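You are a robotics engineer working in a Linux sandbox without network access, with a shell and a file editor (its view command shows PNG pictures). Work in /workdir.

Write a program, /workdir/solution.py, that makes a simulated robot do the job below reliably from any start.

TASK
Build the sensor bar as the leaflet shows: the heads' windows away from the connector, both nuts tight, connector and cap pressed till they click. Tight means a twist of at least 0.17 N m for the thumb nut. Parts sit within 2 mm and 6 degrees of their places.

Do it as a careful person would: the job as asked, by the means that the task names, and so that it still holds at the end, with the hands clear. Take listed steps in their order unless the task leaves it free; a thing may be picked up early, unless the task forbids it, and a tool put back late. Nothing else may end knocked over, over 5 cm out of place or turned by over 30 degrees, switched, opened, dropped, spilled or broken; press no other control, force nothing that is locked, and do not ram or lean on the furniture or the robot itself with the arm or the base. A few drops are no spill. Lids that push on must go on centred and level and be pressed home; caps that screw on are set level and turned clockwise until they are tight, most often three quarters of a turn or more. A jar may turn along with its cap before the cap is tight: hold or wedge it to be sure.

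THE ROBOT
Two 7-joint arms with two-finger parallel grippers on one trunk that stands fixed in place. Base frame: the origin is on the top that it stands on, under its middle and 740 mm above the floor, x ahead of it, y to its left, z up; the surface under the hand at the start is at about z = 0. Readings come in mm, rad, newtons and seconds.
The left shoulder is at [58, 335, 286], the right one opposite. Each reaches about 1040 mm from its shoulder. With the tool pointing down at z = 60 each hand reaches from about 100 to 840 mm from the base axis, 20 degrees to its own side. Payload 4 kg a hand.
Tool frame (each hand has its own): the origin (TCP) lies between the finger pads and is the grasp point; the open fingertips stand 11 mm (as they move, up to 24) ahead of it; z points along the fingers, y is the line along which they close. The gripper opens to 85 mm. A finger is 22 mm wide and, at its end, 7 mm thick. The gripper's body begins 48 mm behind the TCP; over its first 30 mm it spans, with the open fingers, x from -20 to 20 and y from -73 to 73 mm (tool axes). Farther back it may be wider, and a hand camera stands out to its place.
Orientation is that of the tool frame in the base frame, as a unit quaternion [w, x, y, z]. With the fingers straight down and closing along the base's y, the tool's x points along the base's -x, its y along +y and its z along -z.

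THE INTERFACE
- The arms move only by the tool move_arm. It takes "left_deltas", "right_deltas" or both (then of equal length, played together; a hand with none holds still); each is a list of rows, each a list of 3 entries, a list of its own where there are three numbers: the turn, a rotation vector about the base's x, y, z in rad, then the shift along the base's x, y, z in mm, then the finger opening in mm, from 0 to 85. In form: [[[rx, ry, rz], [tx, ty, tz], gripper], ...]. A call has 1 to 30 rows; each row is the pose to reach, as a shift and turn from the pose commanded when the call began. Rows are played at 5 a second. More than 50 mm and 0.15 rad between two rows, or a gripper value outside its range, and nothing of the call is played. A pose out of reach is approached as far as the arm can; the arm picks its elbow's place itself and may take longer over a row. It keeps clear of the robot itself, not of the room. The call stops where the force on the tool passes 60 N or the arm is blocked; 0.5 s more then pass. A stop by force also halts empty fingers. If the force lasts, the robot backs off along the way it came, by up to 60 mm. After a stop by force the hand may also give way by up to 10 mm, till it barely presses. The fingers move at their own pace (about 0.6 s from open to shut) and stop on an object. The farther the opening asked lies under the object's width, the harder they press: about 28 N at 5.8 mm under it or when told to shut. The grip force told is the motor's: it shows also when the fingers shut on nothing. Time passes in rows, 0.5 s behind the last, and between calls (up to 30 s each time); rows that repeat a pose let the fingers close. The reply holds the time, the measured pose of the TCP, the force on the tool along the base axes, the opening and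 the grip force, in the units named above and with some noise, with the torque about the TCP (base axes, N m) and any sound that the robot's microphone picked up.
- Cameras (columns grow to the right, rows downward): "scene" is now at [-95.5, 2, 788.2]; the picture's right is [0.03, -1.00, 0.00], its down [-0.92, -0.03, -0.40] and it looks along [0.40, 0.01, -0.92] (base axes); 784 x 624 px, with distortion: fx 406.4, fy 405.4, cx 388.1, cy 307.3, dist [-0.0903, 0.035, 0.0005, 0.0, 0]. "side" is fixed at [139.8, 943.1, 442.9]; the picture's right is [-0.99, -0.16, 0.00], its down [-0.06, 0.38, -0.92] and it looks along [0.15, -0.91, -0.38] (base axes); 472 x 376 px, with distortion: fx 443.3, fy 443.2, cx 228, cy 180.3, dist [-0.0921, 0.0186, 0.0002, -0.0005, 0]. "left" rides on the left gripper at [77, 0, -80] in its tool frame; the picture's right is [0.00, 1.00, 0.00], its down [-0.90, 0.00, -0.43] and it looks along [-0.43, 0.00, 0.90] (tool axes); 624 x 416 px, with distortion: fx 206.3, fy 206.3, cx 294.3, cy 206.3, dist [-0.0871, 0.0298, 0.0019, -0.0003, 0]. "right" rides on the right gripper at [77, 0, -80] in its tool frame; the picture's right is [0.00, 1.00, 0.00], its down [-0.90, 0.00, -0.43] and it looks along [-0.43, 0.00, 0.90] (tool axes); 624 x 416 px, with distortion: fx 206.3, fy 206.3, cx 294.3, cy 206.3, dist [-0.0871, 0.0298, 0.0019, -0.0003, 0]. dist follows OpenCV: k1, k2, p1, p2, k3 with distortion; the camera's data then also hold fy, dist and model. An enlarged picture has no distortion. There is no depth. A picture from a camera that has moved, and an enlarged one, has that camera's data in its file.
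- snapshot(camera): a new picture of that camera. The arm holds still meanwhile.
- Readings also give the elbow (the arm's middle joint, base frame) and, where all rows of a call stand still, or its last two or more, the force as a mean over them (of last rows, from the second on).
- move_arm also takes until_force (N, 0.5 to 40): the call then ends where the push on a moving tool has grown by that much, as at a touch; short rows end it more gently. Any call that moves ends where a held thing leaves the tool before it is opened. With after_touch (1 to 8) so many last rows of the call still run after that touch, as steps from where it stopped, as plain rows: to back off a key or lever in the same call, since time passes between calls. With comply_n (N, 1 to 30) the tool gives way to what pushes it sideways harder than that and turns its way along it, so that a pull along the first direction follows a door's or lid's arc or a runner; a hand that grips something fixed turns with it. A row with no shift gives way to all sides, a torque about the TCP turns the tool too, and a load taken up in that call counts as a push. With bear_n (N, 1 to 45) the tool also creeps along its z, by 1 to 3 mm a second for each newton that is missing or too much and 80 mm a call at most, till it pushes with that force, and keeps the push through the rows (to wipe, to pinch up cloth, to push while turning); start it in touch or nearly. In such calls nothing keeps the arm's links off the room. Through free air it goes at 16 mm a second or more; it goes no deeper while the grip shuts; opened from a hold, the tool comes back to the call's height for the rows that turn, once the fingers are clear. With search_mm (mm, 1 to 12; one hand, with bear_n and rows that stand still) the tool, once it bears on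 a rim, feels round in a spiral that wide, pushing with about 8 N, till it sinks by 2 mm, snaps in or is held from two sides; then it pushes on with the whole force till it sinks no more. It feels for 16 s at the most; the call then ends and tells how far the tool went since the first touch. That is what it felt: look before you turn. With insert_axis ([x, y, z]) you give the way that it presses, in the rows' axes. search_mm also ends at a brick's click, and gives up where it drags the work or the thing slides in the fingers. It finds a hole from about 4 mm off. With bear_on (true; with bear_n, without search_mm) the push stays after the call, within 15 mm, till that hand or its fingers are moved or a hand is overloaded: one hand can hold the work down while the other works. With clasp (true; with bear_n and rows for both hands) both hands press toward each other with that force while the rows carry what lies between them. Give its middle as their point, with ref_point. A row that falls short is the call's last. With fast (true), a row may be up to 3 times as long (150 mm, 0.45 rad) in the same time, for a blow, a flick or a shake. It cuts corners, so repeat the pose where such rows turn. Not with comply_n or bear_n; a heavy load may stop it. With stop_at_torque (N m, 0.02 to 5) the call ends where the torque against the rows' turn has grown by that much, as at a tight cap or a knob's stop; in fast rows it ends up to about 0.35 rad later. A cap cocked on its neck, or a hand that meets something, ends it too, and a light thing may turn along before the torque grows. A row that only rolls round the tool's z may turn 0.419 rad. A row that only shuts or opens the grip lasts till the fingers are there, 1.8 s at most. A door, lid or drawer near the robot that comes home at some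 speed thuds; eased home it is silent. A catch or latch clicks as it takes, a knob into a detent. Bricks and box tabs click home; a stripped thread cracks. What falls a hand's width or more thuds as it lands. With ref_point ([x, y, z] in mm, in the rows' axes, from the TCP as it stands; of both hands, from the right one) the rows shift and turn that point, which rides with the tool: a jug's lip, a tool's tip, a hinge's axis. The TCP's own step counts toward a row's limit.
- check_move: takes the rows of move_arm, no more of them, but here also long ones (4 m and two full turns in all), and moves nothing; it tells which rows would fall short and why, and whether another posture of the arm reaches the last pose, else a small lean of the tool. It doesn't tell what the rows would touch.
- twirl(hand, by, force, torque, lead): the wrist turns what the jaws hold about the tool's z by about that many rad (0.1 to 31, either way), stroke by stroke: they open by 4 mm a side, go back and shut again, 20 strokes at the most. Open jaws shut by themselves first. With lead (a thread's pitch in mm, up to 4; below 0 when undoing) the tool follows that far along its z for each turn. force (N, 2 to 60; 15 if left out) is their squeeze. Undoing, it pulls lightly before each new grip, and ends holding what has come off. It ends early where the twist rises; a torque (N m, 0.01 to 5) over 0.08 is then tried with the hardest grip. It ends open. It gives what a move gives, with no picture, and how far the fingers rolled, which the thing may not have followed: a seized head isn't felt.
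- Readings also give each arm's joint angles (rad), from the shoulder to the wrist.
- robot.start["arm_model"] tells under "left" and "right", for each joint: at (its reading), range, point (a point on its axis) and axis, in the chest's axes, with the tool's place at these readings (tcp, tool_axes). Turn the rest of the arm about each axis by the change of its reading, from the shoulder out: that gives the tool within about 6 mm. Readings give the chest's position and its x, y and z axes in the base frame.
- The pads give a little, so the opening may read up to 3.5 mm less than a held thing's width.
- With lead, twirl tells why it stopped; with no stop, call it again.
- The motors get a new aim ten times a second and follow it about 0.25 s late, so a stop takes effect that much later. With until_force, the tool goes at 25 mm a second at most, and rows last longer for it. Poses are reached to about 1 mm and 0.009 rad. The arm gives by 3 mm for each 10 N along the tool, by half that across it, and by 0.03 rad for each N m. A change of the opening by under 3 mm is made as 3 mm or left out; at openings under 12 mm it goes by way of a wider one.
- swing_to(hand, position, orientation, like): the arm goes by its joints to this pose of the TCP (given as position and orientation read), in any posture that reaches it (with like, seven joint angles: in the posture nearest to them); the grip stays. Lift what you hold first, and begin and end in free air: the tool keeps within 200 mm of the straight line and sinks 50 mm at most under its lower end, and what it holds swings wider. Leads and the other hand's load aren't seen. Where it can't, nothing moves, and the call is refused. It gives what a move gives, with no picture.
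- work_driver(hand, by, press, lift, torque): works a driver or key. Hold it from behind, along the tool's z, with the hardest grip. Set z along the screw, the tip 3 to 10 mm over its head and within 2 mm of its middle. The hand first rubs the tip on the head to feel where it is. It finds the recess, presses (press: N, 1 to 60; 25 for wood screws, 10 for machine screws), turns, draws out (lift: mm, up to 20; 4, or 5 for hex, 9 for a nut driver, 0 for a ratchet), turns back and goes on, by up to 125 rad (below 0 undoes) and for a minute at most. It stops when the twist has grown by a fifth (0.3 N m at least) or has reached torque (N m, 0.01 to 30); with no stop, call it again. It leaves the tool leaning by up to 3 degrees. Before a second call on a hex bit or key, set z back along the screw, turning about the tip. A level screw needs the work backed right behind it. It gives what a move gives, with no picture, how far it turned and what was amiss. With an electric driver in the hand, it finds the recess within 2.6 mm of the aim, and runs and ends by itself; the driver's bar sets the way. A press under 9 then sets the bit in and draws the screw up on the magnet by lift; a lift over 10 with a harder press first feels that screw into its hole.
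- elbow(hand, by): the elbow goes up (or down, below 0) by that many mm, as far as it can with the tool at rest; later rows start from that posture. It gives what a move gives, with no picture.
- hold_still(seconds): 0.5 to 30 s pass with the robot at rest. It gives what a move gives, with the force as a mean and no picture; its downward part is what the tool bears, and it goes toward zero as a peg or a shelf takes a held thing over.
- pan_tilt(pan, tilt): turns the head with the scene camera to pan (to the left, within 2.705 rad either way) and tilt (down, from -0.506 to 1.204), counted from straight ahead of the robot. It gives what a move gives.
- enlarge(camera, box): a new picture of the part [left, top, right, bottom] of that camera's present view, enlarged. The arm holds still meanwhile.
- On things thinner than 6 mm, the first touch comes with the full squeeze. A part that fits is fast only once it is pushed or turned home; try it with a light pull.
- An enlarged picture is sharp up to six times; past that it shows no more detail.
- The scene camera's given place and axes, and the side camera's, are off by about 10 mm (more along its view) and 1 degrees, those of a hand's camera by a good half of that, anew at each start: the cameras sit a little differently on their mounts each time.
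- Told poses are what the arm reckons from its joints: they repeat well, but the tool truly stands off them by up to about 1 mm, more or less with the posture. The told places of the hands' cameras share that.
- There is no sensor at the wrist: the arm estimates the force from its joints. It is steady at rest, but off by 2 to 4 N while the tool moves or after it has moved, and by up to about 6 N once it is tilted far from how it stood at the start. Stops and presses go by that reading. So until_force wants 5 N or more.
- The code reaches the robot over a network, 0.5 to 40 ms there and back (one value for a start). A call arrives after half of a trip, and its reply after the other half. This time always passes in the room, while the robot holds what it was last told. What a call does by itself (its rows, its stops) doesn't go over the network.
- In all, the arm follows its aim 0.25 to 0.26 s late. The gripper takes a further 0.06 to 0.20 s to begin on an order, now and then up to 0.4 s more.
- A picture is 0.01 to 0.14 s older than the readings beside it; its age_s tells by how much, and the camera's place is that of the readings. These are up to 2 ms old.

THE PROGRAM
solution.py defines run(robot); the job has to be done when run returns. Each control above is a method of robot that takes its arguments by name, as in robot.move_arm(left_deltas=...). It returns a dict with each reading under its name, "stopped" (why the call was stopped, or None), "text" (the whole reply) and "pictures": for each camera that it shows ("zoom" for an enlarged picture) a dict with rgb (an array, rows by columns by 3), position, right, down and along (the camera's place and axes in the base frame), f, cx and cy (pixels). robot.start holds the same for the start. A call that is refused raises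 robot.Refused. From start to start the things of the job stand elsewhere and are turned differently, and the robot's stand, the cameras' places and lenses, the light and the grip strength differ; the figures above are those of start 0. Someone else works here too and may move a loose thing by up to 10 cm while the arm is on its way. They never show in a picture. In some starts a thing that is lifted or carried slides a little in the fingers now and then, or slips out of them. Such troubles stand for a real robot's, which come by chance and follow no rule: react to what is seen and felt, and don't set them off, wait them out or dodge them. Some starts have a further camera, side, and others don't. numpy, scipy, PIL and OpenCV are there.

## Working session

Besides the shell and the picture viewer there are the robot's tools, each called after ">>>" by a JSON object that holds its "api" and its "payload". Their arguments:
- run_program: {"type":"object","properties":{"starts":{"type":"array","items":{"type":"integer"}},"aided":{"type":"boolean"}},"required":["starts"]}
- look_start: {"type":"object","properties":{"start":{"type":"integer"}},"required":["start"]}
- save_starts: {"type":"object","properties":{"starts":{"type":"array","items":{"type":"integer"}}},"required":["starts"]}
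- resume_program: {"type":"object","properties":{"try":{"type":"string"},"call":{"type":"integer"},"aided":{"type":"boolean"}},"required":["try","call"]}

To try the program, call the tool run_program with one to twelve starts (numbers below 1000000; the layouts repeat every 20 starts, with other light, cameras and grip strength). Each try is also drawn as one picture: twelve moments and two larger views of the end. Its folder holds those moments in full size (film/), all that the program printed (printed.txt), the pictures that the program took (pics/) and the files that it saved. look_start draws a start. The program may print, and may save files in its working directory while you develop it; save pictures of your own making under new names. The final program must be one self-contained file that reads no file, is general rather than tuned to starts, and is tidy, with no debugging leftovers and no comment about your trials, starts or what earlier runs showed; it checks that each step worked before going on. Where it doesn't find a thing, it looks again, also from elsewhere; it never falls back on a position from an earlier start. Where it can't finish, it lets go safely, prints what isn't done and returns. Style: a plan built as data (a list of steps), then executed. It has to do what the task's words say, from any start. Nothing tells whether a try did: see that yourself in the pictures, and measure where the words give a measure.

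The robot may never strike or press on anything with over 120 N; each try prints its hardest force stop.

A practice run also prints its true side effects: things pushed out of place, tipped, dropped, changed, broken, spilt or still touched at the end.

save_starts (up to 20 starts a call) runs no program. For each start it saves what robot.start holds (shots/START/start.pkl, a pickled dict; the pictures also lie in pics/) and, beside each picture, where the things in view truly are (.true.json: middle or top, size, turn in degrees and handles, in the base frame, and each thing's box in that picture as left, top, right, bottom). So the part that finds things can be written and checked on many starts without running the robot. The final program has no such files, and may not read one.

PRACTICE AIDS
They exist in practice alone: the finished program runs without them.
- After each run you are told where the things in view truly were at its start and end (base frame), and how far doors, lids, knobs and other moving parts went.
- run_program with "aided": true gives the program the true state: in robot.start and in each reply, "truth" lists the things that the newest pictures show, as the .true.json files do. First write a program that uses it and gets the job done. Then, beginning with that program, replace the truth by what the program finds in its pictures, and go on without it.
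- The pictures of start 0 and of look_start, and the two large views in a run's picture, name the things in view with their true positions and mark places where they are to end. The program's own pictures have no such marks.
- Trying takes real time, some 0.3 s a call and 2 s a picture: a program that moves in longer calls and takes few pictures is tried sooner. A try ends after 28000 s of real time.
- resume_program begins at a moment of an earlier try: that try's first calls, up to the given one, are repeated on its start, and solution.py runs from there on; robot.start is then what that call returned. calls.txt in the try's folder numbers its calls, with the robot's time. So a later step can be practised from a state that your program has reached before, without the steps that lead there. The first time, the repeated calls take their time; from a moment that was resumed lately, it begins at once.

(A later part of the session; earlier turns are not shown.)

View /workdir/v/s.png

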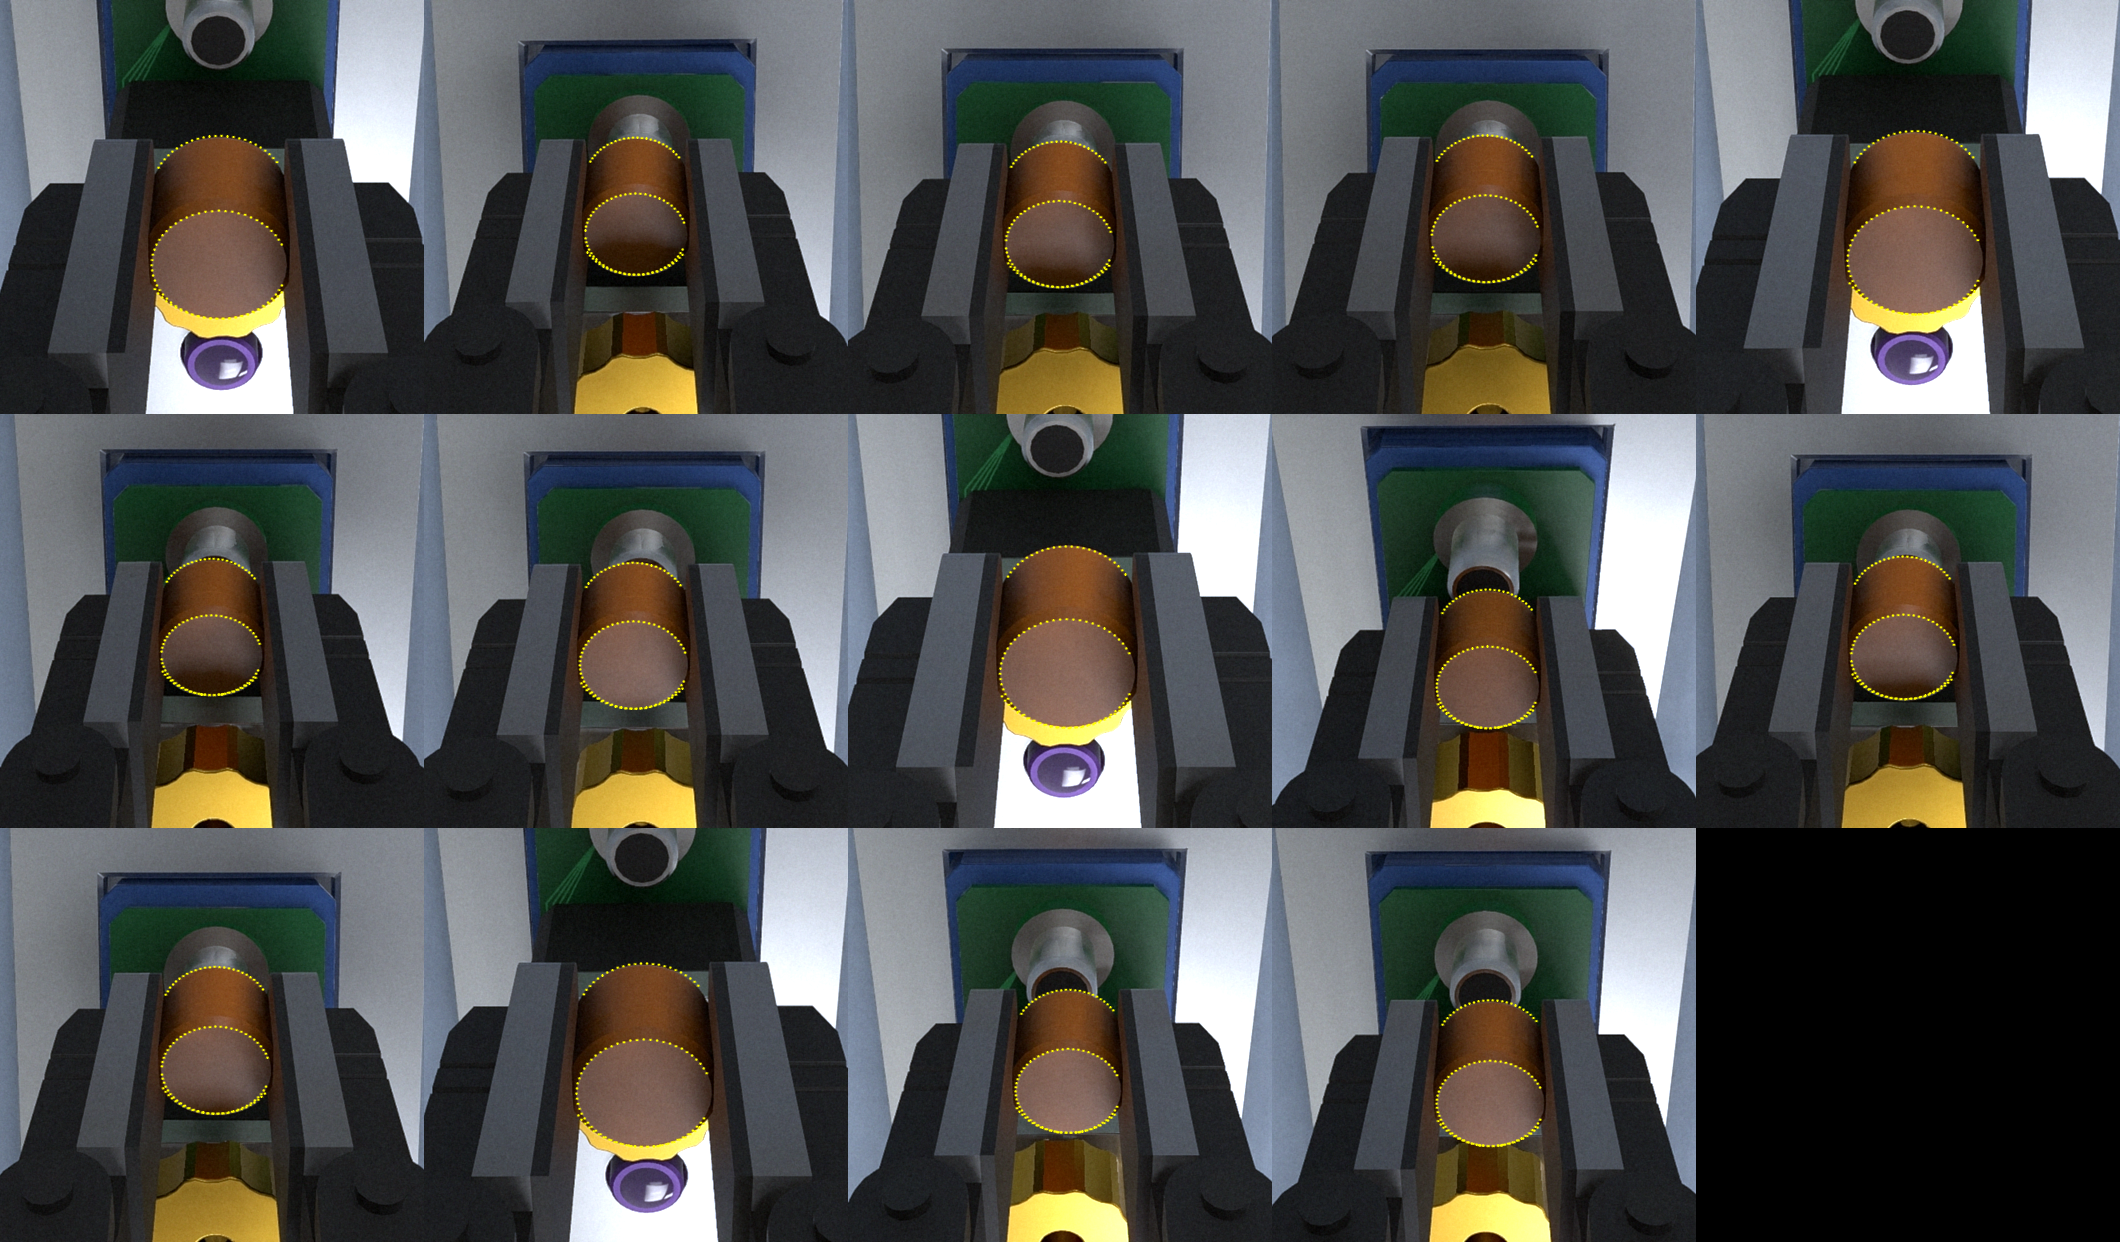

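```bash
cd /workdir; ls; wc -l src/*.py; cat t58.py; cat t57.py
```

```text
E5.pkl
__pycache__
ba.py
ba2.py
build.sh
conn.pkl
core.py
cv.py
data.py
dbg.py
dev.py
drv.py
dump.py
e1.py
e2.py
e3.py
e4.py
e5.py
ed.py
fake.py
fakeall.sh
geo.py
harness.py
kin.py
lg.sh
m1.py
m2.py
pics
runs
sheet.py
shots
snap
solution.py
src
src_old1
src_old2
src_old3
src_old4
src_old5
src_old6
start0
stats.py
t1.py
t10.py
t11.py
t12.py
t13.py
t14.py
t15.py
t16.py
t17.py
t18.py
t19.py
t2.py
t20.py
t21.py
t22.py
t23.py
t24.py
t25.py
t26.py
t27.py
t28.py
t29.py
t3.py
t30.py
t31.py
t32.py
t33.py
t34.py
t35.py
t36.py
t37.py
t38.py
t39.py
t4.py
t40.py
t41.py
t42.py
t43.py
t44.py
t45.py
t46.py
t47.py
t48.py
t49.py
t5.py
t50.py
t51.py
t52.py
t53.py
t54.py
t55.py
t56.py
t57.py
t58.py
t6.py
t7.py
t8.py
t9.py
tsurvey.py
tune.py
v
  102 src/a_head.py
  155 src/b_shapes.py
  220 src/c_vision.py
  153 src/d_kinds.py
  270 src/e_arm.py
  106 src/f_room.py
  368 src/g_bench.py
  425 src/h_hands.py
   83 src/i_plan.py
 1882 total
from t40 import *
k=KINDS['cap']; old=replace(k,shape=Shape(k.shape.solids,k.shape.marks))
for d in sorted(glob.glob('runs/035_*')+glob.glob('runs/04[12]*')):
    run=d[5:]; b=state(run,14) if glob.glob(d+'/state_14.pkl') else state(run,0); seen=[]
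    for c,p,yaw,tilt,sup in list(closes(run,'cap'))[:6]:
        if any(norm(p-q)<10 for q in seen): continue
        seen.append(p); v=views(run,b,c,c).get(c); out=[]
        for kk in (old,k):
            for rests in (ROUND[:1],ROUND[1:3],ROUND[3:]):
                f=confirm(kk,spot(kk,v,p,(12,12),0,rests,2),[v]); out.append(f[0].support if f else 0)
        print(run,c,p,tilt,*np.array(out).reshape(-1,3))
from cv import *
import core
b=state('045',14); b.done=list(PLAN[:14]); arm=b.arms[1]; arm.opening=16.8
ims=[]
def V(n):
    v=pv('044_start526',n,arm); v.blinds=[s.moved(v.tool) for s in hand_solids(16.8)]; return v
for seq in ([(635,),(637,638),(640,641),(643,644)],[(673,),(675,676),(678,679)],[(714,),(716,717),(719,720),(722,723)],[(762,),(764,765),(767,768)]):
    arm.taken=shift(z=25.6)@DOWN; arm.load=Thing('cap',arm.taken); arm.bar=flattened(arm.bar)
    for ns in seq:
        try: vs=[V(n) for n in ns]
        except IndexError: continue
        b.measure_load(arm,vs); r=fit(CAP,vs[0].tool@arm.load.pose,vs[:1],HELD[0],1,vs[0].tool[:3,:3])
        if len(ns)>1: b.measure_bar(arm,vs)
        print(ns,vs[0].tool[:3,3],'load',pp(DOWN@arm.load.pose),'%.2f %.2f'%(r.score,r.support),'bar',arm.bar[:3,3])
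        ims.append(draw(vs[0],CAP,vs[0].tool@arm.load.pose,np.clip(bgr(vs[0])*1.0,0,255).astype(np.uint8),n=70)[:,100:-100])
sheet(ims,'v/s.png',5)
```

```bash
cd /workdir; cat src/a_head.py src/b_shapes.py src/c_vision.py src/d_kinds.py
```

```text
"""Builds the sensor bar with two arms.

Parts are found by matching their shapes to the pictures, taken with a grasp
that is planned against what stands around, measured in the fingers, and set in
under force control. Lengths are in mm, angles in rad, poses are 4 x 4 frames.
"""
import collections
import contextlib
import copy
import functools
import itertools
import operator
import re
from dataclasses import dataclass, field, replace

import cv2
import numpy as np
from numpy.linalg import inv, norm
from scipy.ndimage import gaussian_filter1d, maximum_filter
from scipy.optimize import least_squares
from scipy.spatial import ConvexHull
from scipy.spatial.transform import Rotation

DEG = np.pi / 180


class Trouble(Exception):
    """A move or a check has failed; the step may be tried again."""


class NoWay(Trouble):
    """An arm can't get there; it has touched nothing."""


def persist(action, choices):
    """Tries an action with each of these choices till it works."""
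    for choice in choices[:-1]:
        with contextlib.suppress(Trouble):
            return action(choice)
    return action(choices[-1])


# ---------------------------------------------------------------- frames

def frame(place=(0, 0, 0), axes=None):
    pose = np.eye(4)
    pose[:3, 3] = place
    if axes is not None:
        pose[:3, :3] = axes
    return pose


def shift(x=0, y=0, z=0):
    return frame((x, y, z))


def rotation(vector):
    return cv2.Rodrigues(np.array(vector, float))[0]


def rotvec(axes):
    return Rotation.from_matrix(axes[:3, :3]).as_rotvec()


def turn(x=0, y=0, z=0):
    return frame(axes=rotation((x, y, z)))


def carry(pose, points):
    return np.asarray(points, float) @ pose[:3, :3].T + pose[:3, 3]


def nudge(pose, step):
    """The pose shifted by step[:3] and turned about its origin by step[3:]."""
    return frame(pose[:3, 3] + step[:3], rotation(step[3:]) @ pose[:3, :3])


def between(start, end):
    """The step that nudges start into end."""
    return np.r_[end[:3, 3] - start[:3, 3], rotvec(end[:3, :3] @ start[:3, :3].T)]


def apart(one, other):
    return norm(one[:3, 3] - other[:3, 3])


def angle_between(one, other):
    return norm(between(one, other)[3:])


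def heading(pose, axis=0):
    return np.arctan2(pose[1, axis], pose[0, axis])


def flattened(pose):
    """The pose with its place and heading, level on the bench."""
    return shift(*pose[:2, 3]) @ turn(z=heading(pose))


def unit(vectors):
    return vectors / (norm(vectors, axis=-1, keepdims=True) + 1e-9)


# ---------------------------------------------------------------- shapes

def tint(red, green, blue):
    """The way in colour space from grey to this colour; it counts twice as much as light."""
    colour = np.array([red, green, blue], float)
    return 2 * unit(colour - colour.mean())


ANY = np.zeros(3)
LIGHT = unit(np.ones(3))
DARK = -LIGHT
BLUE, GREEN, RED = tint(50, 80, 130), tint(50, 96, 55), tint(126, 50, 50)
YELLOW, PURPLE = tint(144, 128, 55), tint(88, 55, 112)
ORANGE, BRASS = tint(183, 103, 42), tint(137, 107, 41)
STEEL = -2 * BLUE                   # it mirrors the bench, so a faint edge counts more
MAT = np.array([135, 150, 175])     # the bench's colour, by which pictures are balanced


def circle(radius, z, x=0, y=0, corners=32):
    angles = np.arange(corners) * 2 * np.pi / corners
    return np.c_[x + radius * np.cos(angles), y + radius * np.sin(angles), np.full(corners, z)]


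def oblong(length, width, z, x=0, y=0, corner=0.01):
    a, b, c = length / 2, width / 2, corner
    half = np.array([[a, c - b], [a, b - c], [a - c, b], [c - a, b]])
    return np.c_[np.r_[half, -half] + (x, y), np.full(8, z)]


class Solid:
    """A convex body. Its outline differs from what lies behind by `shade`."""

    def __init__(self, points, shade=None, planes=None):
        self.points, self.shade, self.planes = np.asarray(points, float), shade, planes
        if planes is None:
            self.planes = np.unique(ConvexHull(self.points).equations.round(5), axis=0)

    def moved(self, pose):
        return Solid(carry(pose, self.points), self.shade, self.planes @ inv(pose))

    @property
    def broad(self):
        """Whether things may lie on it."""
        return np.ptp(self.points[:, :2], axis=0).max() > 60

    @property
    def top(self):
        return self.points[:, 2].max()

    def hides(self, eye, points, grown):
        """Which of the points lie behind this body, seen from the eye."""
        height = self.planes[:, :3] @ eye + self.planes[:, 3] - grown
        slope = self.planes[:, :3] @ (points - eye).T + 1e-12
        cross = -height[:, None] / slope
        enters = np.where(slope < 0, cross, 0).max(0)
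        leaves = np.where(slope > 0, cross, 1).min(0)
        return enters < leaves

    def distance(self, points):
        """How far outside the points are, at least."""
        return (self.planes[:, :3] @ points.T + self.planes[:, 3:]).max(0)


def slab(length, width, low, high, shade=None, x=0, y=0, corner=0.01):
    return Solid(np.r_[oblong(length, width, low, x, y, corner),
                       oblong(length, width, high, x, y, corner)], shade)


def lathed(rings, shade=None, x=0, y=0):
    return Solid(np.concatenate([circle(radius, z, x, y) for z, radius in rings]), shade)


def box_creases(length, width, low, high):
    corners = np.array(list(itertools.product((-1, 1), repeat=3)))
    half, middle = np.array([length, width, high - low]) / 2, (0, 0, (low + high) / 2)
    return [(np.array([a, b]) * half + middle, np.diag(a)[a == b])
            for a, b in itertools.combinations(corners, 2) if (a == b).sum() == 2]


@dataclass
class Shape:
    """Convex bodies with the lines that show on them."""
    solids: list
    marks: list = field(default_factory=list)       # closed lines, with their inside's shade
    creases: list = field(default_factory=list)     # fine lines, with the normals of their faces

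    def moved(self, pose):
        return Shape([solid.moved(pose) for solid in self.solids],
                     [(carry(pose, line), shade) for line, shade in self.marks],
                     [(carry(pose, line), normals @ pose[:3, :3].T) for line, normals in self.creases])

    def __add__(self, other):
        return Shape(self.solids + other.solids, self.marks + other.marks, self.creases + other.creases)

    def points(self):
        return np.concatenate([solid.points for solid in self.solids])

    def girth(self):
        """About the length of its outline."""
        return 3 * np.ptp(self.points, axis=0).max()


# The bar's frame: x along it toward the connector, from midway between the studs.
STUDS, SEATS, POCKETS, SOCKET = (-82, 82), (-54, -18, 18, 54), (-50, -14, 22, 58), 110
BASE_TOP, STUD_TOP, PITCH = 19, 60, 1

JIG = Shape(
    [slab(280, 80, 0, 15, x=15, corner=3),
     Solid(np.r_[oblong(224.6, 46.4, 15, 15), oblong(222, 44, BASE_TOP, 15, corner=3)], unit(BLUE / 2 + DARK))]
    + [lathed([(BASE_TOP, 3), (STUD_TOP - 2, 3), (STUD_TOP, 2)], x=x) for x in STUDS],
    [(circle(1.95, 18, 15 + x, y), DARK) for x in (-128, 128) for y in (-28, 28)]
    + [(circle(6.3, BASE_TOP, SOCKET), DARK), (oblong(280, 80, 15, 15, corner=3), ANY)])
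TRAY = Shape([slab(220, 170, 0, 12.4, -BLUE, corner=6), slab(190, 8, 12.4, 19, y=-58)],
             [(circle(6.5, 12.4, 30, 58), DARK)])
RACK = Shape([slab(12, 140, 0, 12, DARK, x) for x in (-60, 60)] + [slab(120, 12, 0, 3.5, DARK)])
LEAFLET = Shape([slab(420, 297, -2, 0, LIGHT, y=148.5).moved(shift(z=6) @ turn(x=60 * DEG)),
                 Solid([(x, y, z) for x in (-209, 209) for y, z in ((3, 0), (150, 258), (193, 0))])])
BOARD = Shape(
    [slab(214, 40, 0, 2, GREEN, x=15, corner=3), slab(143.6, 26, 2, 10.3, -GREEN, corner=1)],
    [(circle(3.3, 2, x), -GREEN) for x in STUDS] + [(circle(6.25, 2, SOCKET), -GREEN)]
    + [(oblong(23.4, 15.4, 10.3, x), DARK) for x in POCKETS])
BAFFLE = Shape(
    [slab(184, 40, 0, 24, DARK, corner=3)],
    [(circle(3.5, 24, x), 2 * DARK) for x in STUDS] + [(circle(8.6, 24, x), 2 * DARK) for x in SEATS])
COVER = Shape(
    [slab(184, 40, 0, 8, ANY, corner=3)],
    [(circle(3.5, 8, x), DARK) for x in STUDS] + [(circle(7.25, 8, x), ANY) for x in SEATS])
HEAD = Shape(
    [Solid(np.concatenate([oblong(19.9, 11.9, z) for z in (0, 10)]
                          + [oblong(21, 13, z, corner=0.55) for z in (0.55, 9.45)]), ANY)],
    [(oblong(8.85, 8.25, 10.1, -4), DARK), (oblong(6.25, 5.8, 10.1, -4), unit(BLUE / 2 + LIGHT)),
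     (oblong(7.5, 6.3, 10.1, 5.55, -2.45), ANY)],
    box_creases(20.5, 12.5, 0.25, 9.8))
CONNECTOR = Shape(
    [lathed([(0, 5), (1, 6), (8.5, 6)], STEEL), lathed([(8.5, 9.5), (13.6, 9.5)], STEEL),
     lathed([(13.6, 5.8), (27, 5.8), (28, 5)], STEEL)],
    [(circle(4.5, 28), DARK)],
    [(circle(radius, z), np.zeros((0, 3))) for z, radius in ((0, 5), (8.5, 9.5), (13.6, 9.5))])
NUT = Shape(
    [lathed([(3, 11.6), (14, 11.6)], BRASS), lathed([(0, 7), (3, 7)], BRASS)],
    [(circle(3.55, 14), DARK), (circle(3.55, 0)[::-1], DARK)],
    [(circle(radius, z), np.zeros((0, 3))) for z, radius in ((0, 7), (3, 11.6), (14, 11.6))])
CAP = Shape(
    [lathed([(0, 8.5), (13, 8.5), (14, 7.6)], ORANGE)],
    [(circle(6.3, 0)[::-1], DARK)],
    [(circle(7.6, 14), np.zeros((0, 3)))])


def lens_shape(shade):
    return Shape([lathed([(0, 8.1), (8.5, 8.1)], shade), lathed([(8.5, 6.6), (15.1, 6.6), (16, 5.7)], shade)],
                 [(circle(4.7, 16), 2 * DARK)])


# ---------------------------------------------------------------- vision

class View:
    """An undistorted picture with its camera's pose, and bodies that block the sight."""

    def __init__(self, picture, mount_error, gains=1):
        axes = np.stack([picture[name] for name in ("right", "down", "along")], 1)
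        self.told = frame(picture["position"], Rotation.from_matrix(axes).as_matrix())
        self.pose = self.told @ mount_error
        self.f, self.middle = picture["f"], np.array([picture["cx"], picture["cy"]])
        self.plain = np.float32(picture["rgb"] * gains)
        grey = self.plain.mean(2, keepdims=True)
        self.rgb = grey + (self.plain - grey) * 170 / (grey + 20)       # as colourful in shadow as in light
        self.blinds = []

    def behind(self, solids):
        """This view with more bodies in the way."""
        view = copy.copy(self)
        view.blinds = self.blinds + list(solids)
        return view

    def project(self, points):
        local = (points - self.pose[:3, 3]) @ self.pose[:3, :3]
        return self.middle + self.f * local[..., :2] / np.maximum(local[..., 2:], 1)

    def shows(self, points, border=3):
        pixels = self.project(points)
        size = np.array(self.rgb.shape[1::-1])
        seen = ((pixels > border) & (pixels < size - 1 - border)).all(-1)
        for solid in self.blinds:
            if seen.any() and self.overlaps(solid, pixels[seen]):
                seen[seen] = ~solid.hides(self.pose[:3, 3], points[seen], 1.0)
        return seen

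    def overlaps(self, solid, pixels):
        outline = self.project(solid.points)
        return ((outline.min(0) < pixels.max(0) + 10) & (outline.max(0) > pixels.min(0) - 10)).all()

    def scale(self, points):
        """Pixels per mm at these points."""
        return self.f / np.maximum((points - self.pose[:3, 3]) @ self.pose[:3, 2], 1)

    def sample(self, pixels, blur=0):
        image = cv2.GaussianBlur(self.rgb, (0, 0), blur) if blur > 0.4 else self.rgb
        return cv2.remap(image, pixels.astype(np.float32), None, cv2.INTER_LINEAR,
                         borderMode=cv2.BORDER_REPLICATE)

    def flat(self, plane, half, grain):
        """The picture laid on a plane: its colours, and where they are valid."""
        a, b = np.meshgrid(*(np.arange(-int(h / grain), int(h / grain) + 1) * grain for h in half))
        points = carry(plane, np.stack([a, b, 0 * a], -1))
        coarse = points[1::3, 1::3]
        valid = np.uint8(self.shows(coarse.reshape(-1, 3), 5)).reshape(coarse.shape[:2])
        valid = cv2.resize(valid, a.shape[::-1], interpolation=cv2.INTER_NEAREST)
        return self.sample(self.project(points), 0.4 * grain * self.scale(plane[:3, 3])), valid


def edges(shape, pose, eye, spacing, fine=False):
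    """Points on the lines that an eye sees of a shape, their tangents and shades.

    Seen from the eye, a line has its inside to the left of its tangent.
    """
    eye = carry(inv(pose), eye)
    lines = [(line, shade) for line, shade in shape.marks if abs(unit(eye - line[0])[2]) > 0.35]
    lines += [(line, ANY) for line, normals in shape.creases
              if fine and (normals @ unit(eye - line[0]) > 0.1).all()]
    for solid in shape.solids:
        if solid.shade is not None:
            rays = solid.points - eye
            back = -unit(rays.mean(0))
            across = unit(np.cross(back, np.eye(3)[np.argmin(abs(back))]))
            flat = rays @ np.c_[across, np.cross(back, across)] / -(rays @ back)[:, None]
            lines.append((solid.points[ConvexHull(flat).vertices], solid.shade))
    found = []
    for line, shade in lines:
        sides = np.diff(line if len(line) == 2 else np.r_[line, line[:1]], axis=0)
        ends = np.cumsum(norm(sides, axis=1))
        count = max(2 * min(len(sides), 4), int(ends[-1] / spacing))
        along = (np.arange(count) + 0.5) * ends[-1] / count
        side = np.searchsorted(ends, along)
        tangents = unit(sides[side])
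        points = line[side] + sides[side] - tangents * (ends[side] - along)[:, None]
        found.append(np.c_[points, tangents, np.tile(shade, (count, 1))])
    found = np.concatenate(found)
    for solid in shape.solids:
        alike = solid.shade is not None and solid.shade.any() and (found[:, 6:] == solid.shade).all(1)
        ends = found[:, :3] + (found[:, :3] - eye) * np.reshape(alike, (-1, 1))
        found = found[~solid.hides(eye, ends, -0.15)]
    return carry(pose, found[:, :3]), found[:, 3:6] @ pose[:3, :3].T, found[:, 6:]


def support(agreement, length, shape):
    """What edges of this length say for a shape: like their agreement, but more edges say more."""
    return 0.3 + (agreement - 0.3) * length / shape.girth


def measure(shape, pose, view, reach):
    """Looks for a shape's edges within `reach` of where the pose puts them.

    Gives the edge points, how a shift of each moves its edge, the edges' offsets
    (mm), how clear they are (0 to 1), and the length of edge that each stands for.
    """
    spacing = np.clip(8 / view.scale(pose[:3, 3]), shape.girth / 700, shape.girth / 220)
    points, tangents, shades = edges(shape, pose, view.pose[:3, 3], spacing, view.scale(pose[:3, 3]) > 1.7)
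    seen = view.shows(points)
    points, tangents, shades = points[seen], tangents[seen], shades[seen]
    if len(points) == 0:
        return points, points, *np.zeros((3, 0))
    pixels, scale = view.project(points), view.scale(points)
    strokes = (view.project(points + 0.1 * tangents) - pixels) / 0.1
    along, length = unit(strokes), spacing * norm(strokes, axis=1) / scale
    outward = np.c_[-along[:, 1], along[:, 0]]
    pitch = np.maximum(reach * scale, 3) / 12
    steps = np.arange(-16, 17)
    comb = pixels[:, None] + outward[:, None] * (pitch[:, None] * steps)[..., None]
    profile = np.mean([view.sample(comb + along[:, None] * side) for side in (-1.5, 0, 1.5)], 0)
    width = max(1.0, 0.9 / np.median(pitch))
    fall = -2.5 * width * gaussian_filter1d(profile, width, axis=1, order=1, mode="nearest")
    contrast = np.where(shades.any(1)[:, None], (fall * shades[:, None]).sum(2), norm(fall, axis=2))
    left, mid, right = contrast[:, :-2], contrast[:, 1:-1], contrast[:, 2:]
    merit = np.where((mid >= left) & (mid > right), mid, 0) * np.exp(-(steps[1:-1] / 11) ** 2)
    best = np.arange(len(points)), merit.argmax(1)
    left, mid, right = left[best], mid[best], right[best]
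    place = steps[1:-1][best[1]] + 0.5 * (right - left) / np.maximum(2 * mid - left - right, 1e-6)
    clear = np.where(merit[best] > 0, mid ** 2 / (mid ** 2 + 12 ** 2), 0)
    slant = ((pixels - view.middle) * outward).sum(1) / view.f
    pull = np.c_[outward, -slant] @ view.pose[:3, :3].T
    return points, pull, np.where(clear > 0, place * pitch / scale, 0), clear, length


@dataclass
class Fit:
    pose: np.ndarray
    score: float            # the share of the visible edges that the pictures bear out
    support: float          # the measure for comparing poses


SCORE, SUPPORT = operator.attrgetter("score"), operator.attrgetter("support")


def fit(shape, guess, views, slack, reach=3.0, axes=np.eye(3)):
    """The pose near `guess` that lays a shape's edges on those in the pictures.

    slack: how unsure the guess is, in three shifts and three turns about `axes`.
    """
    basis = np.kron(np.eye(2), axes) * np.asarray(slack, float)
    state = np.zeros(6)
    grain = min(1 / view.scale(guess[:3, 3]) for view in views)
    least = max(0.4, 2 * grain)
    for span in np.geomspace(max(reach, least), least, 6):
        pose = nudge(guess, basis @ state)
        points, pull, offset, clear, length = map(np.concatenate, zip(
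            *(measure(shape, pose, view, span) for view in views)))
        if len(points) < 12:
            return Fit(guess, 0.0, 0.0)
        slope = np.c_[pull, np.cross(points - pose[:3, 3], pull)] @ basis
        trust = 30 * len(views) / max(len(points), 100) / max(0.06, 0.3 * grain) ** 2
        step = np.zeros(6)
        for _ in range(5):
            miss = offset - slope @ step
            weight = trust * clear / (1 + (miss / (0.35 * span)) ** 2) ** 2
            step = np.linalg.solve(slope.T * weight @ slope + np.eye(6),
                                   slope.T * weight @ offset - state)
        state += step
    score = np.average(clear * (abs(offset - slope @ step) < max(0.35, grain)), weights=length)
    return Fit(nudge(guess, basis @ state), score, support(score, length.sum() / len(views) ** 0.5, shape))


def match(shape, poses, view, plane, half, grain, keep=1):
    """Slides a shape, in each of these poses, over a plane by up to `half` either way.

    Gives the best places as (support, pose).
    """
    eye = carry(inv(plane), view.pose[:3, 3])
    spacing = max(shape.girth / 60, grain)

    def cast(points):
        rays = carry(inv(plane), points) - eye
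        return (eye - rays * eye[2] / rays[:, 2:])[:, :2] / grain

    stencils = []
    for pose in poses:
        points, tangents, shades = edges(shape, pose, view.pose[:3, 3], spacing, grain < 1)
        along = (cast(points + 0.1 * tangents) - cast(points)) @ (1, 1j)
        inward = np.round(np.angle(along * 1j) / (15 * DEG)).astype(int) % 24
        stencils.append((np.round(cast(points)).astype(int), inward, shades))
    rim = max(abs(places).max() for places, _, _ in stencils) + 1
    steps = (np.array(half) / grain).astype(int)
    image, valid = view.flat(plane, (steps + rim + 0.5) * grain, grain)
    image = cv2.GaussianBlur(image, (0, 0), 0.8)
    rise = (cv2.Sobel(image, -1, 1, 0) + 1j * cv2.Sobel(image, -1, 0, 1)) * valid[..., None] / 3

    @functools.cache
    def slopes(shade):
        if any(shade):
            slope = rise @ np.float32(shade)
            return slope / np.sqrt(abs(slope) ** 2 + 10 ** 2)
        return (rise ** 2).sum(2) / ((abs(rise) ** 2).sum(2) + 10 ** 2)

    @functools.cache
    def response(shade, inward):
        angle = inward * 15 * DEG * (1 if any(shade) else 2)
        return np.float32((slopes(shade) * np.exp(-1j * angle)).real)

    wide, high = 2 * steps + 1
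    scores = np.zeros((len(poses), high, wide), np.float32)
    for score, (places, inward, shades) in zip(scores, stencils):
        for (a, b), way, shade in zip((places + rim).tolist(), inward.tolist(), shades.tolist()):
            score += response(tuple(shade), way)[b:b + high, a:a + wide]
        score[:] = support(score / len(places), len(places) * spacing, shape)
    best = scores.max(0)
    rows, columns = np.nonzero(best == maximum_filter(best, size=int(10 / grain) | 1))
    found = []
    for index in np.argsort(-best[rows, columns])[:keep]:
        b, a = rows[index], columns[index]
        slide = plane[:3, :2] @ ((a, b) - steps) * grain
        found.append((float(best[b, a]), frame(slide) @ poses[scores[:, b, a].argmax()]))
    return found



# ---------------------------------------------------------------- kinds of things

UPRIGHT, UPSIDE_DOWN = np.eye(4), turn(x=np.pi)
ON_SIDE, ON_END = turn(x=np.pi / 2), turn(y=np.pi / 2)
ROUND = [(UPRIGHT, 0), (ON_SIDE, 180), (inv(ON_SIDE), 180), (UPSIDE_DOWN, 0)]
BOXY = [(rest, 360) for rest in (UPRIGHT, UPSIDE_DOWN, ON_SIDE, inv(ON_SIDE), ON_END, inv(ON_END))]
# Ways to lean on something, for long, round and boxy things.
LEANING = [(turn(x=roll * DEG) @ turn(y=pitch * DEG), 360) for roll, pitch in
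           ((0, 5), (0, -5), (0, 11), (0, -11), (0, 18), (0, -18), (22, 0), (-22, 0))]
ROUND_LEANING = [(turn(x=tilt * DEG), 360) for tilt in (22, 45, 68, 112, 135, 158)]
BOXY_LEANING = [(turn(x=30 * DEG) @ turn(z=yaw * DEG) @ rest, 360)
                for rest, _ in BOXY for yaw in (0, 90, 180, 270)]
OFFSETS = (0, 4, -4, 7, -7)                 # how far off a thing's middle the fingers may sit
LYING = (3, 3, 0.25, 0.003, 0.003, 0.1)     # how unsure the pose of a thing on a level is


@dataclass
class Kind:
    """What a thing looks like, how it may lie, and how it is taken."""
    shape: Shape
    rests: list             # ways to lie, each with the turn in degrees that repeats it
    level: float = 0        # the height that it is laid out at
    hold: tuple = None      # the fingertips' height on it, and its width there
    tipping: float = 0.6    # the fingertips' height on it when it has been stood up
    offsets: tuple = OFFSETS
    sure: float = 0.72      # the support, from close by, that leaves no doubt of it
    hue: float = None

    def __post_init__(self):
        self.size = np.ptp(self.shape.points, axis=0).max()
        self.middle = (self.shape.points.min(0) + self.shape.points.max(0)) / 2
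        self.repeat = self.rests[0][1]
        self.long = bool(self.size > 100)
        self.all_rests = self.rests + ([] if self.long else BOXY_LEANING if self.repeat else ROUND_LEANING)

    def lying(self, rest):
        """A resting pose with the middle over the origin and the lowest point on it."""
        x, y, _ = carry(rest, self.middle)
        return shift(-x, -y, -carry(rest, self.shape.points)[:, 2].min()) @ rest

    def poses(self, rest, grain):
        step = min(15, 4 * grain / self.size / DEG)
        return [turn(z=yaw * DEG) @ self.lying(rest[0]) for yaw in np.arange(0, max(rest[1], 1), step)]


def lens_kind(shade, hue):
    return Kind(lens_shape(shade), ROUND, hold=(9.1, 13), tipping=-3.3, sure=0.8, hue=hue)


KINDS = {
    "baffle": Kind(BAFFLE, [(UPRIGHT, 180)] + LEANING[::2], hold=(4, 40), offsets=(0, 12, -12, 24, -24), sure=0.62),
    "board": Kind(BOARD, [(UPRIGHT, 360)] + LEANING, 12, hold=(2.6, 26), offsets=(0, 12, -12)),
    "cover": Kind(COVER, [(UPRIGHT, 180)] + LEANING[::2], 12, hold=(1, 40), offsets=(0, 12, -12), sure=0.62),
    "tray": Kind(TRAY, [(UPRIGHT, 360)]),
    "head": Kind(HEAD, BOXY, 19, hold=(4.5, 13), tipping=-1, sure=1.15),
    "red lens": lens_kind(RED, 0),
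    "green lens": lens_kind(GREEN, 143),
    "yellow lens": lens_kind(YELLOW, 53),
    "purple lens": lens_kind(PURPLE, 261),
    "nut": Kind(NUT, ROUND, hold=(6, 24), offsets=(0,), sure=1.2, hue=39),
    "cap": Kind(CAP, ROUND, hold=(2, 17), hue=25),
    "connector": Kind(CONNECTOR, ROUND + [(turn(x=105.4 * DEG), 360)], hold=(14.2, 12), sure=0.68),
}


@dataclass(eq=False)
class Thing:
    """A loose thing, and where it was last seen."""
    name: str
    pose: np.ndarray

    @property
    def kind(self):
        return KINDS[self.name]

    @property
    def shape(self):
        return self.kind.shape.moved(self.pose)

    @property
    def middle(self):
        return carry(self.pose, self.kind.middle)

    @property
    def level(self):
        return self.shape.points[:, 2].min()

    @property
    def upright(self):
        return self.pose[2, 2] > 0.7


def has_hue(colours, hue):
    hsv = cv2.cvtColor(colours / 255, cv2.COLOR_RGB2HSV)
    return (hsv[..., 1] > 0.3) & (abs((hsv[..., 0] - hue + 180) % 360 - 180) < 8)


def coloured(kind, pose, view):
    """Whether the picture has the thing's own colour inside its outline."""
    points = edges(kind.shape, pose, view.pose[:3, 3], 2)[0]
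    points = 0.7 * points + 0.3 * carry(pose, kind.middle)
    points = points[view.shows(points)]
    columns, rows = np.round(view.project(points)).astype(int).T
    return len(points) > 0 and has_hue(view.plain[None, rows, columns], kind.hue).mean() > 0.5


def spot(kind, view, place, half, level, rests, keep):
    """Rough poses of a kind of thing at this level, within `half` of a place, with scores."""
    if kind.hue is not None and has_hue(view.plain[::2, ::2], kind.hue).sum() < 10:
        return []
    grain = 3.0 if kind.long else 1.5 if max(half) > 20 else 0.7
    floor = shift(place[0], place[1], level)
    plane = floor @ shift(z=kind.middle[2])
    found = []
    for rest in rests:
        poses = [floor @ pose for pose in kind.poses(rest, grain)]
        found += match(kind.shape, poses, view, plane, half, grain, keep)
    return [(score, pose) for score, pose in found
            if score > 0.3 and view.shows(carry(pose, [kind.middle]))[0]
            and (kind.hue is None or coloured(kind, pose, view))]


def refine(thing, views, reach=4):
    """The fit of a thing as it is thought to lie or, if that is clearly better, tilted or raised."""
    plain = fit(thing.kind.shape, thing.pose, views, LYING, reach)
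    free = fit(thing.kind.shape, plain.pose, views, (4, 4, 4, 0.12, 0.12, 0.1), reach + 2 * thing.kind.long)
    lifted = np.array([replace(thing, pose=found.pose).shape.points[:, 2] for found in (plain, free)])
    lifted = lifted[1] - lifted[0]
    possible = -1.5 < replace(thing, pose=free.pose).level - thing.level < 5 and 2 < abs(lifted).max() < 15
    return free if possible and free.score > 0.45 and free.support > 1.15 * plain.support else plain


def confirm(kind, rough, views, count=1):
    """The best few fits among rough poses, each for a thing of its own."""
    fits = []
    for score, pose in sorted(rough, key=lambda item: -item[0])[:40]:
        seeing = [view for view in views if view.shows(carry(pose, kind.shape.points)).mean() > 0.3]
        if seeing:
            tilt = 0.12 * (abs(pose[2, :3]).max() < 0.95)      # only a thing that leans may lean more or less
            found = fit(kind.shape, pose, seeing, (3, 3, 0.5, tilt, tilt, 0.1), 5 if kind.long else 2.5)
            was, now = (carry(one, kind.shape.points)[:, 2].min() for one in (pose, found.pose))
            found.pose[2, 3] += was - now
            detail = max(1, seeing[0].scale(pose[:3, 3]))
            found.support = (score + detail * found.support) / (1 + detail) + 0.03 * (pose[2, 2] > 0.7)
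            fits.append(found)
    best = []
    for found in sorted(fits, key=SUPPORT, reverse=True):
        middle = carry(found.pose, kind.middle)
        if found.support > 0.42 and all(norm(middle - carry(other.pose, kind.middle)) > 12 for other in best):
            best.append(found)
    return best[:count]
```

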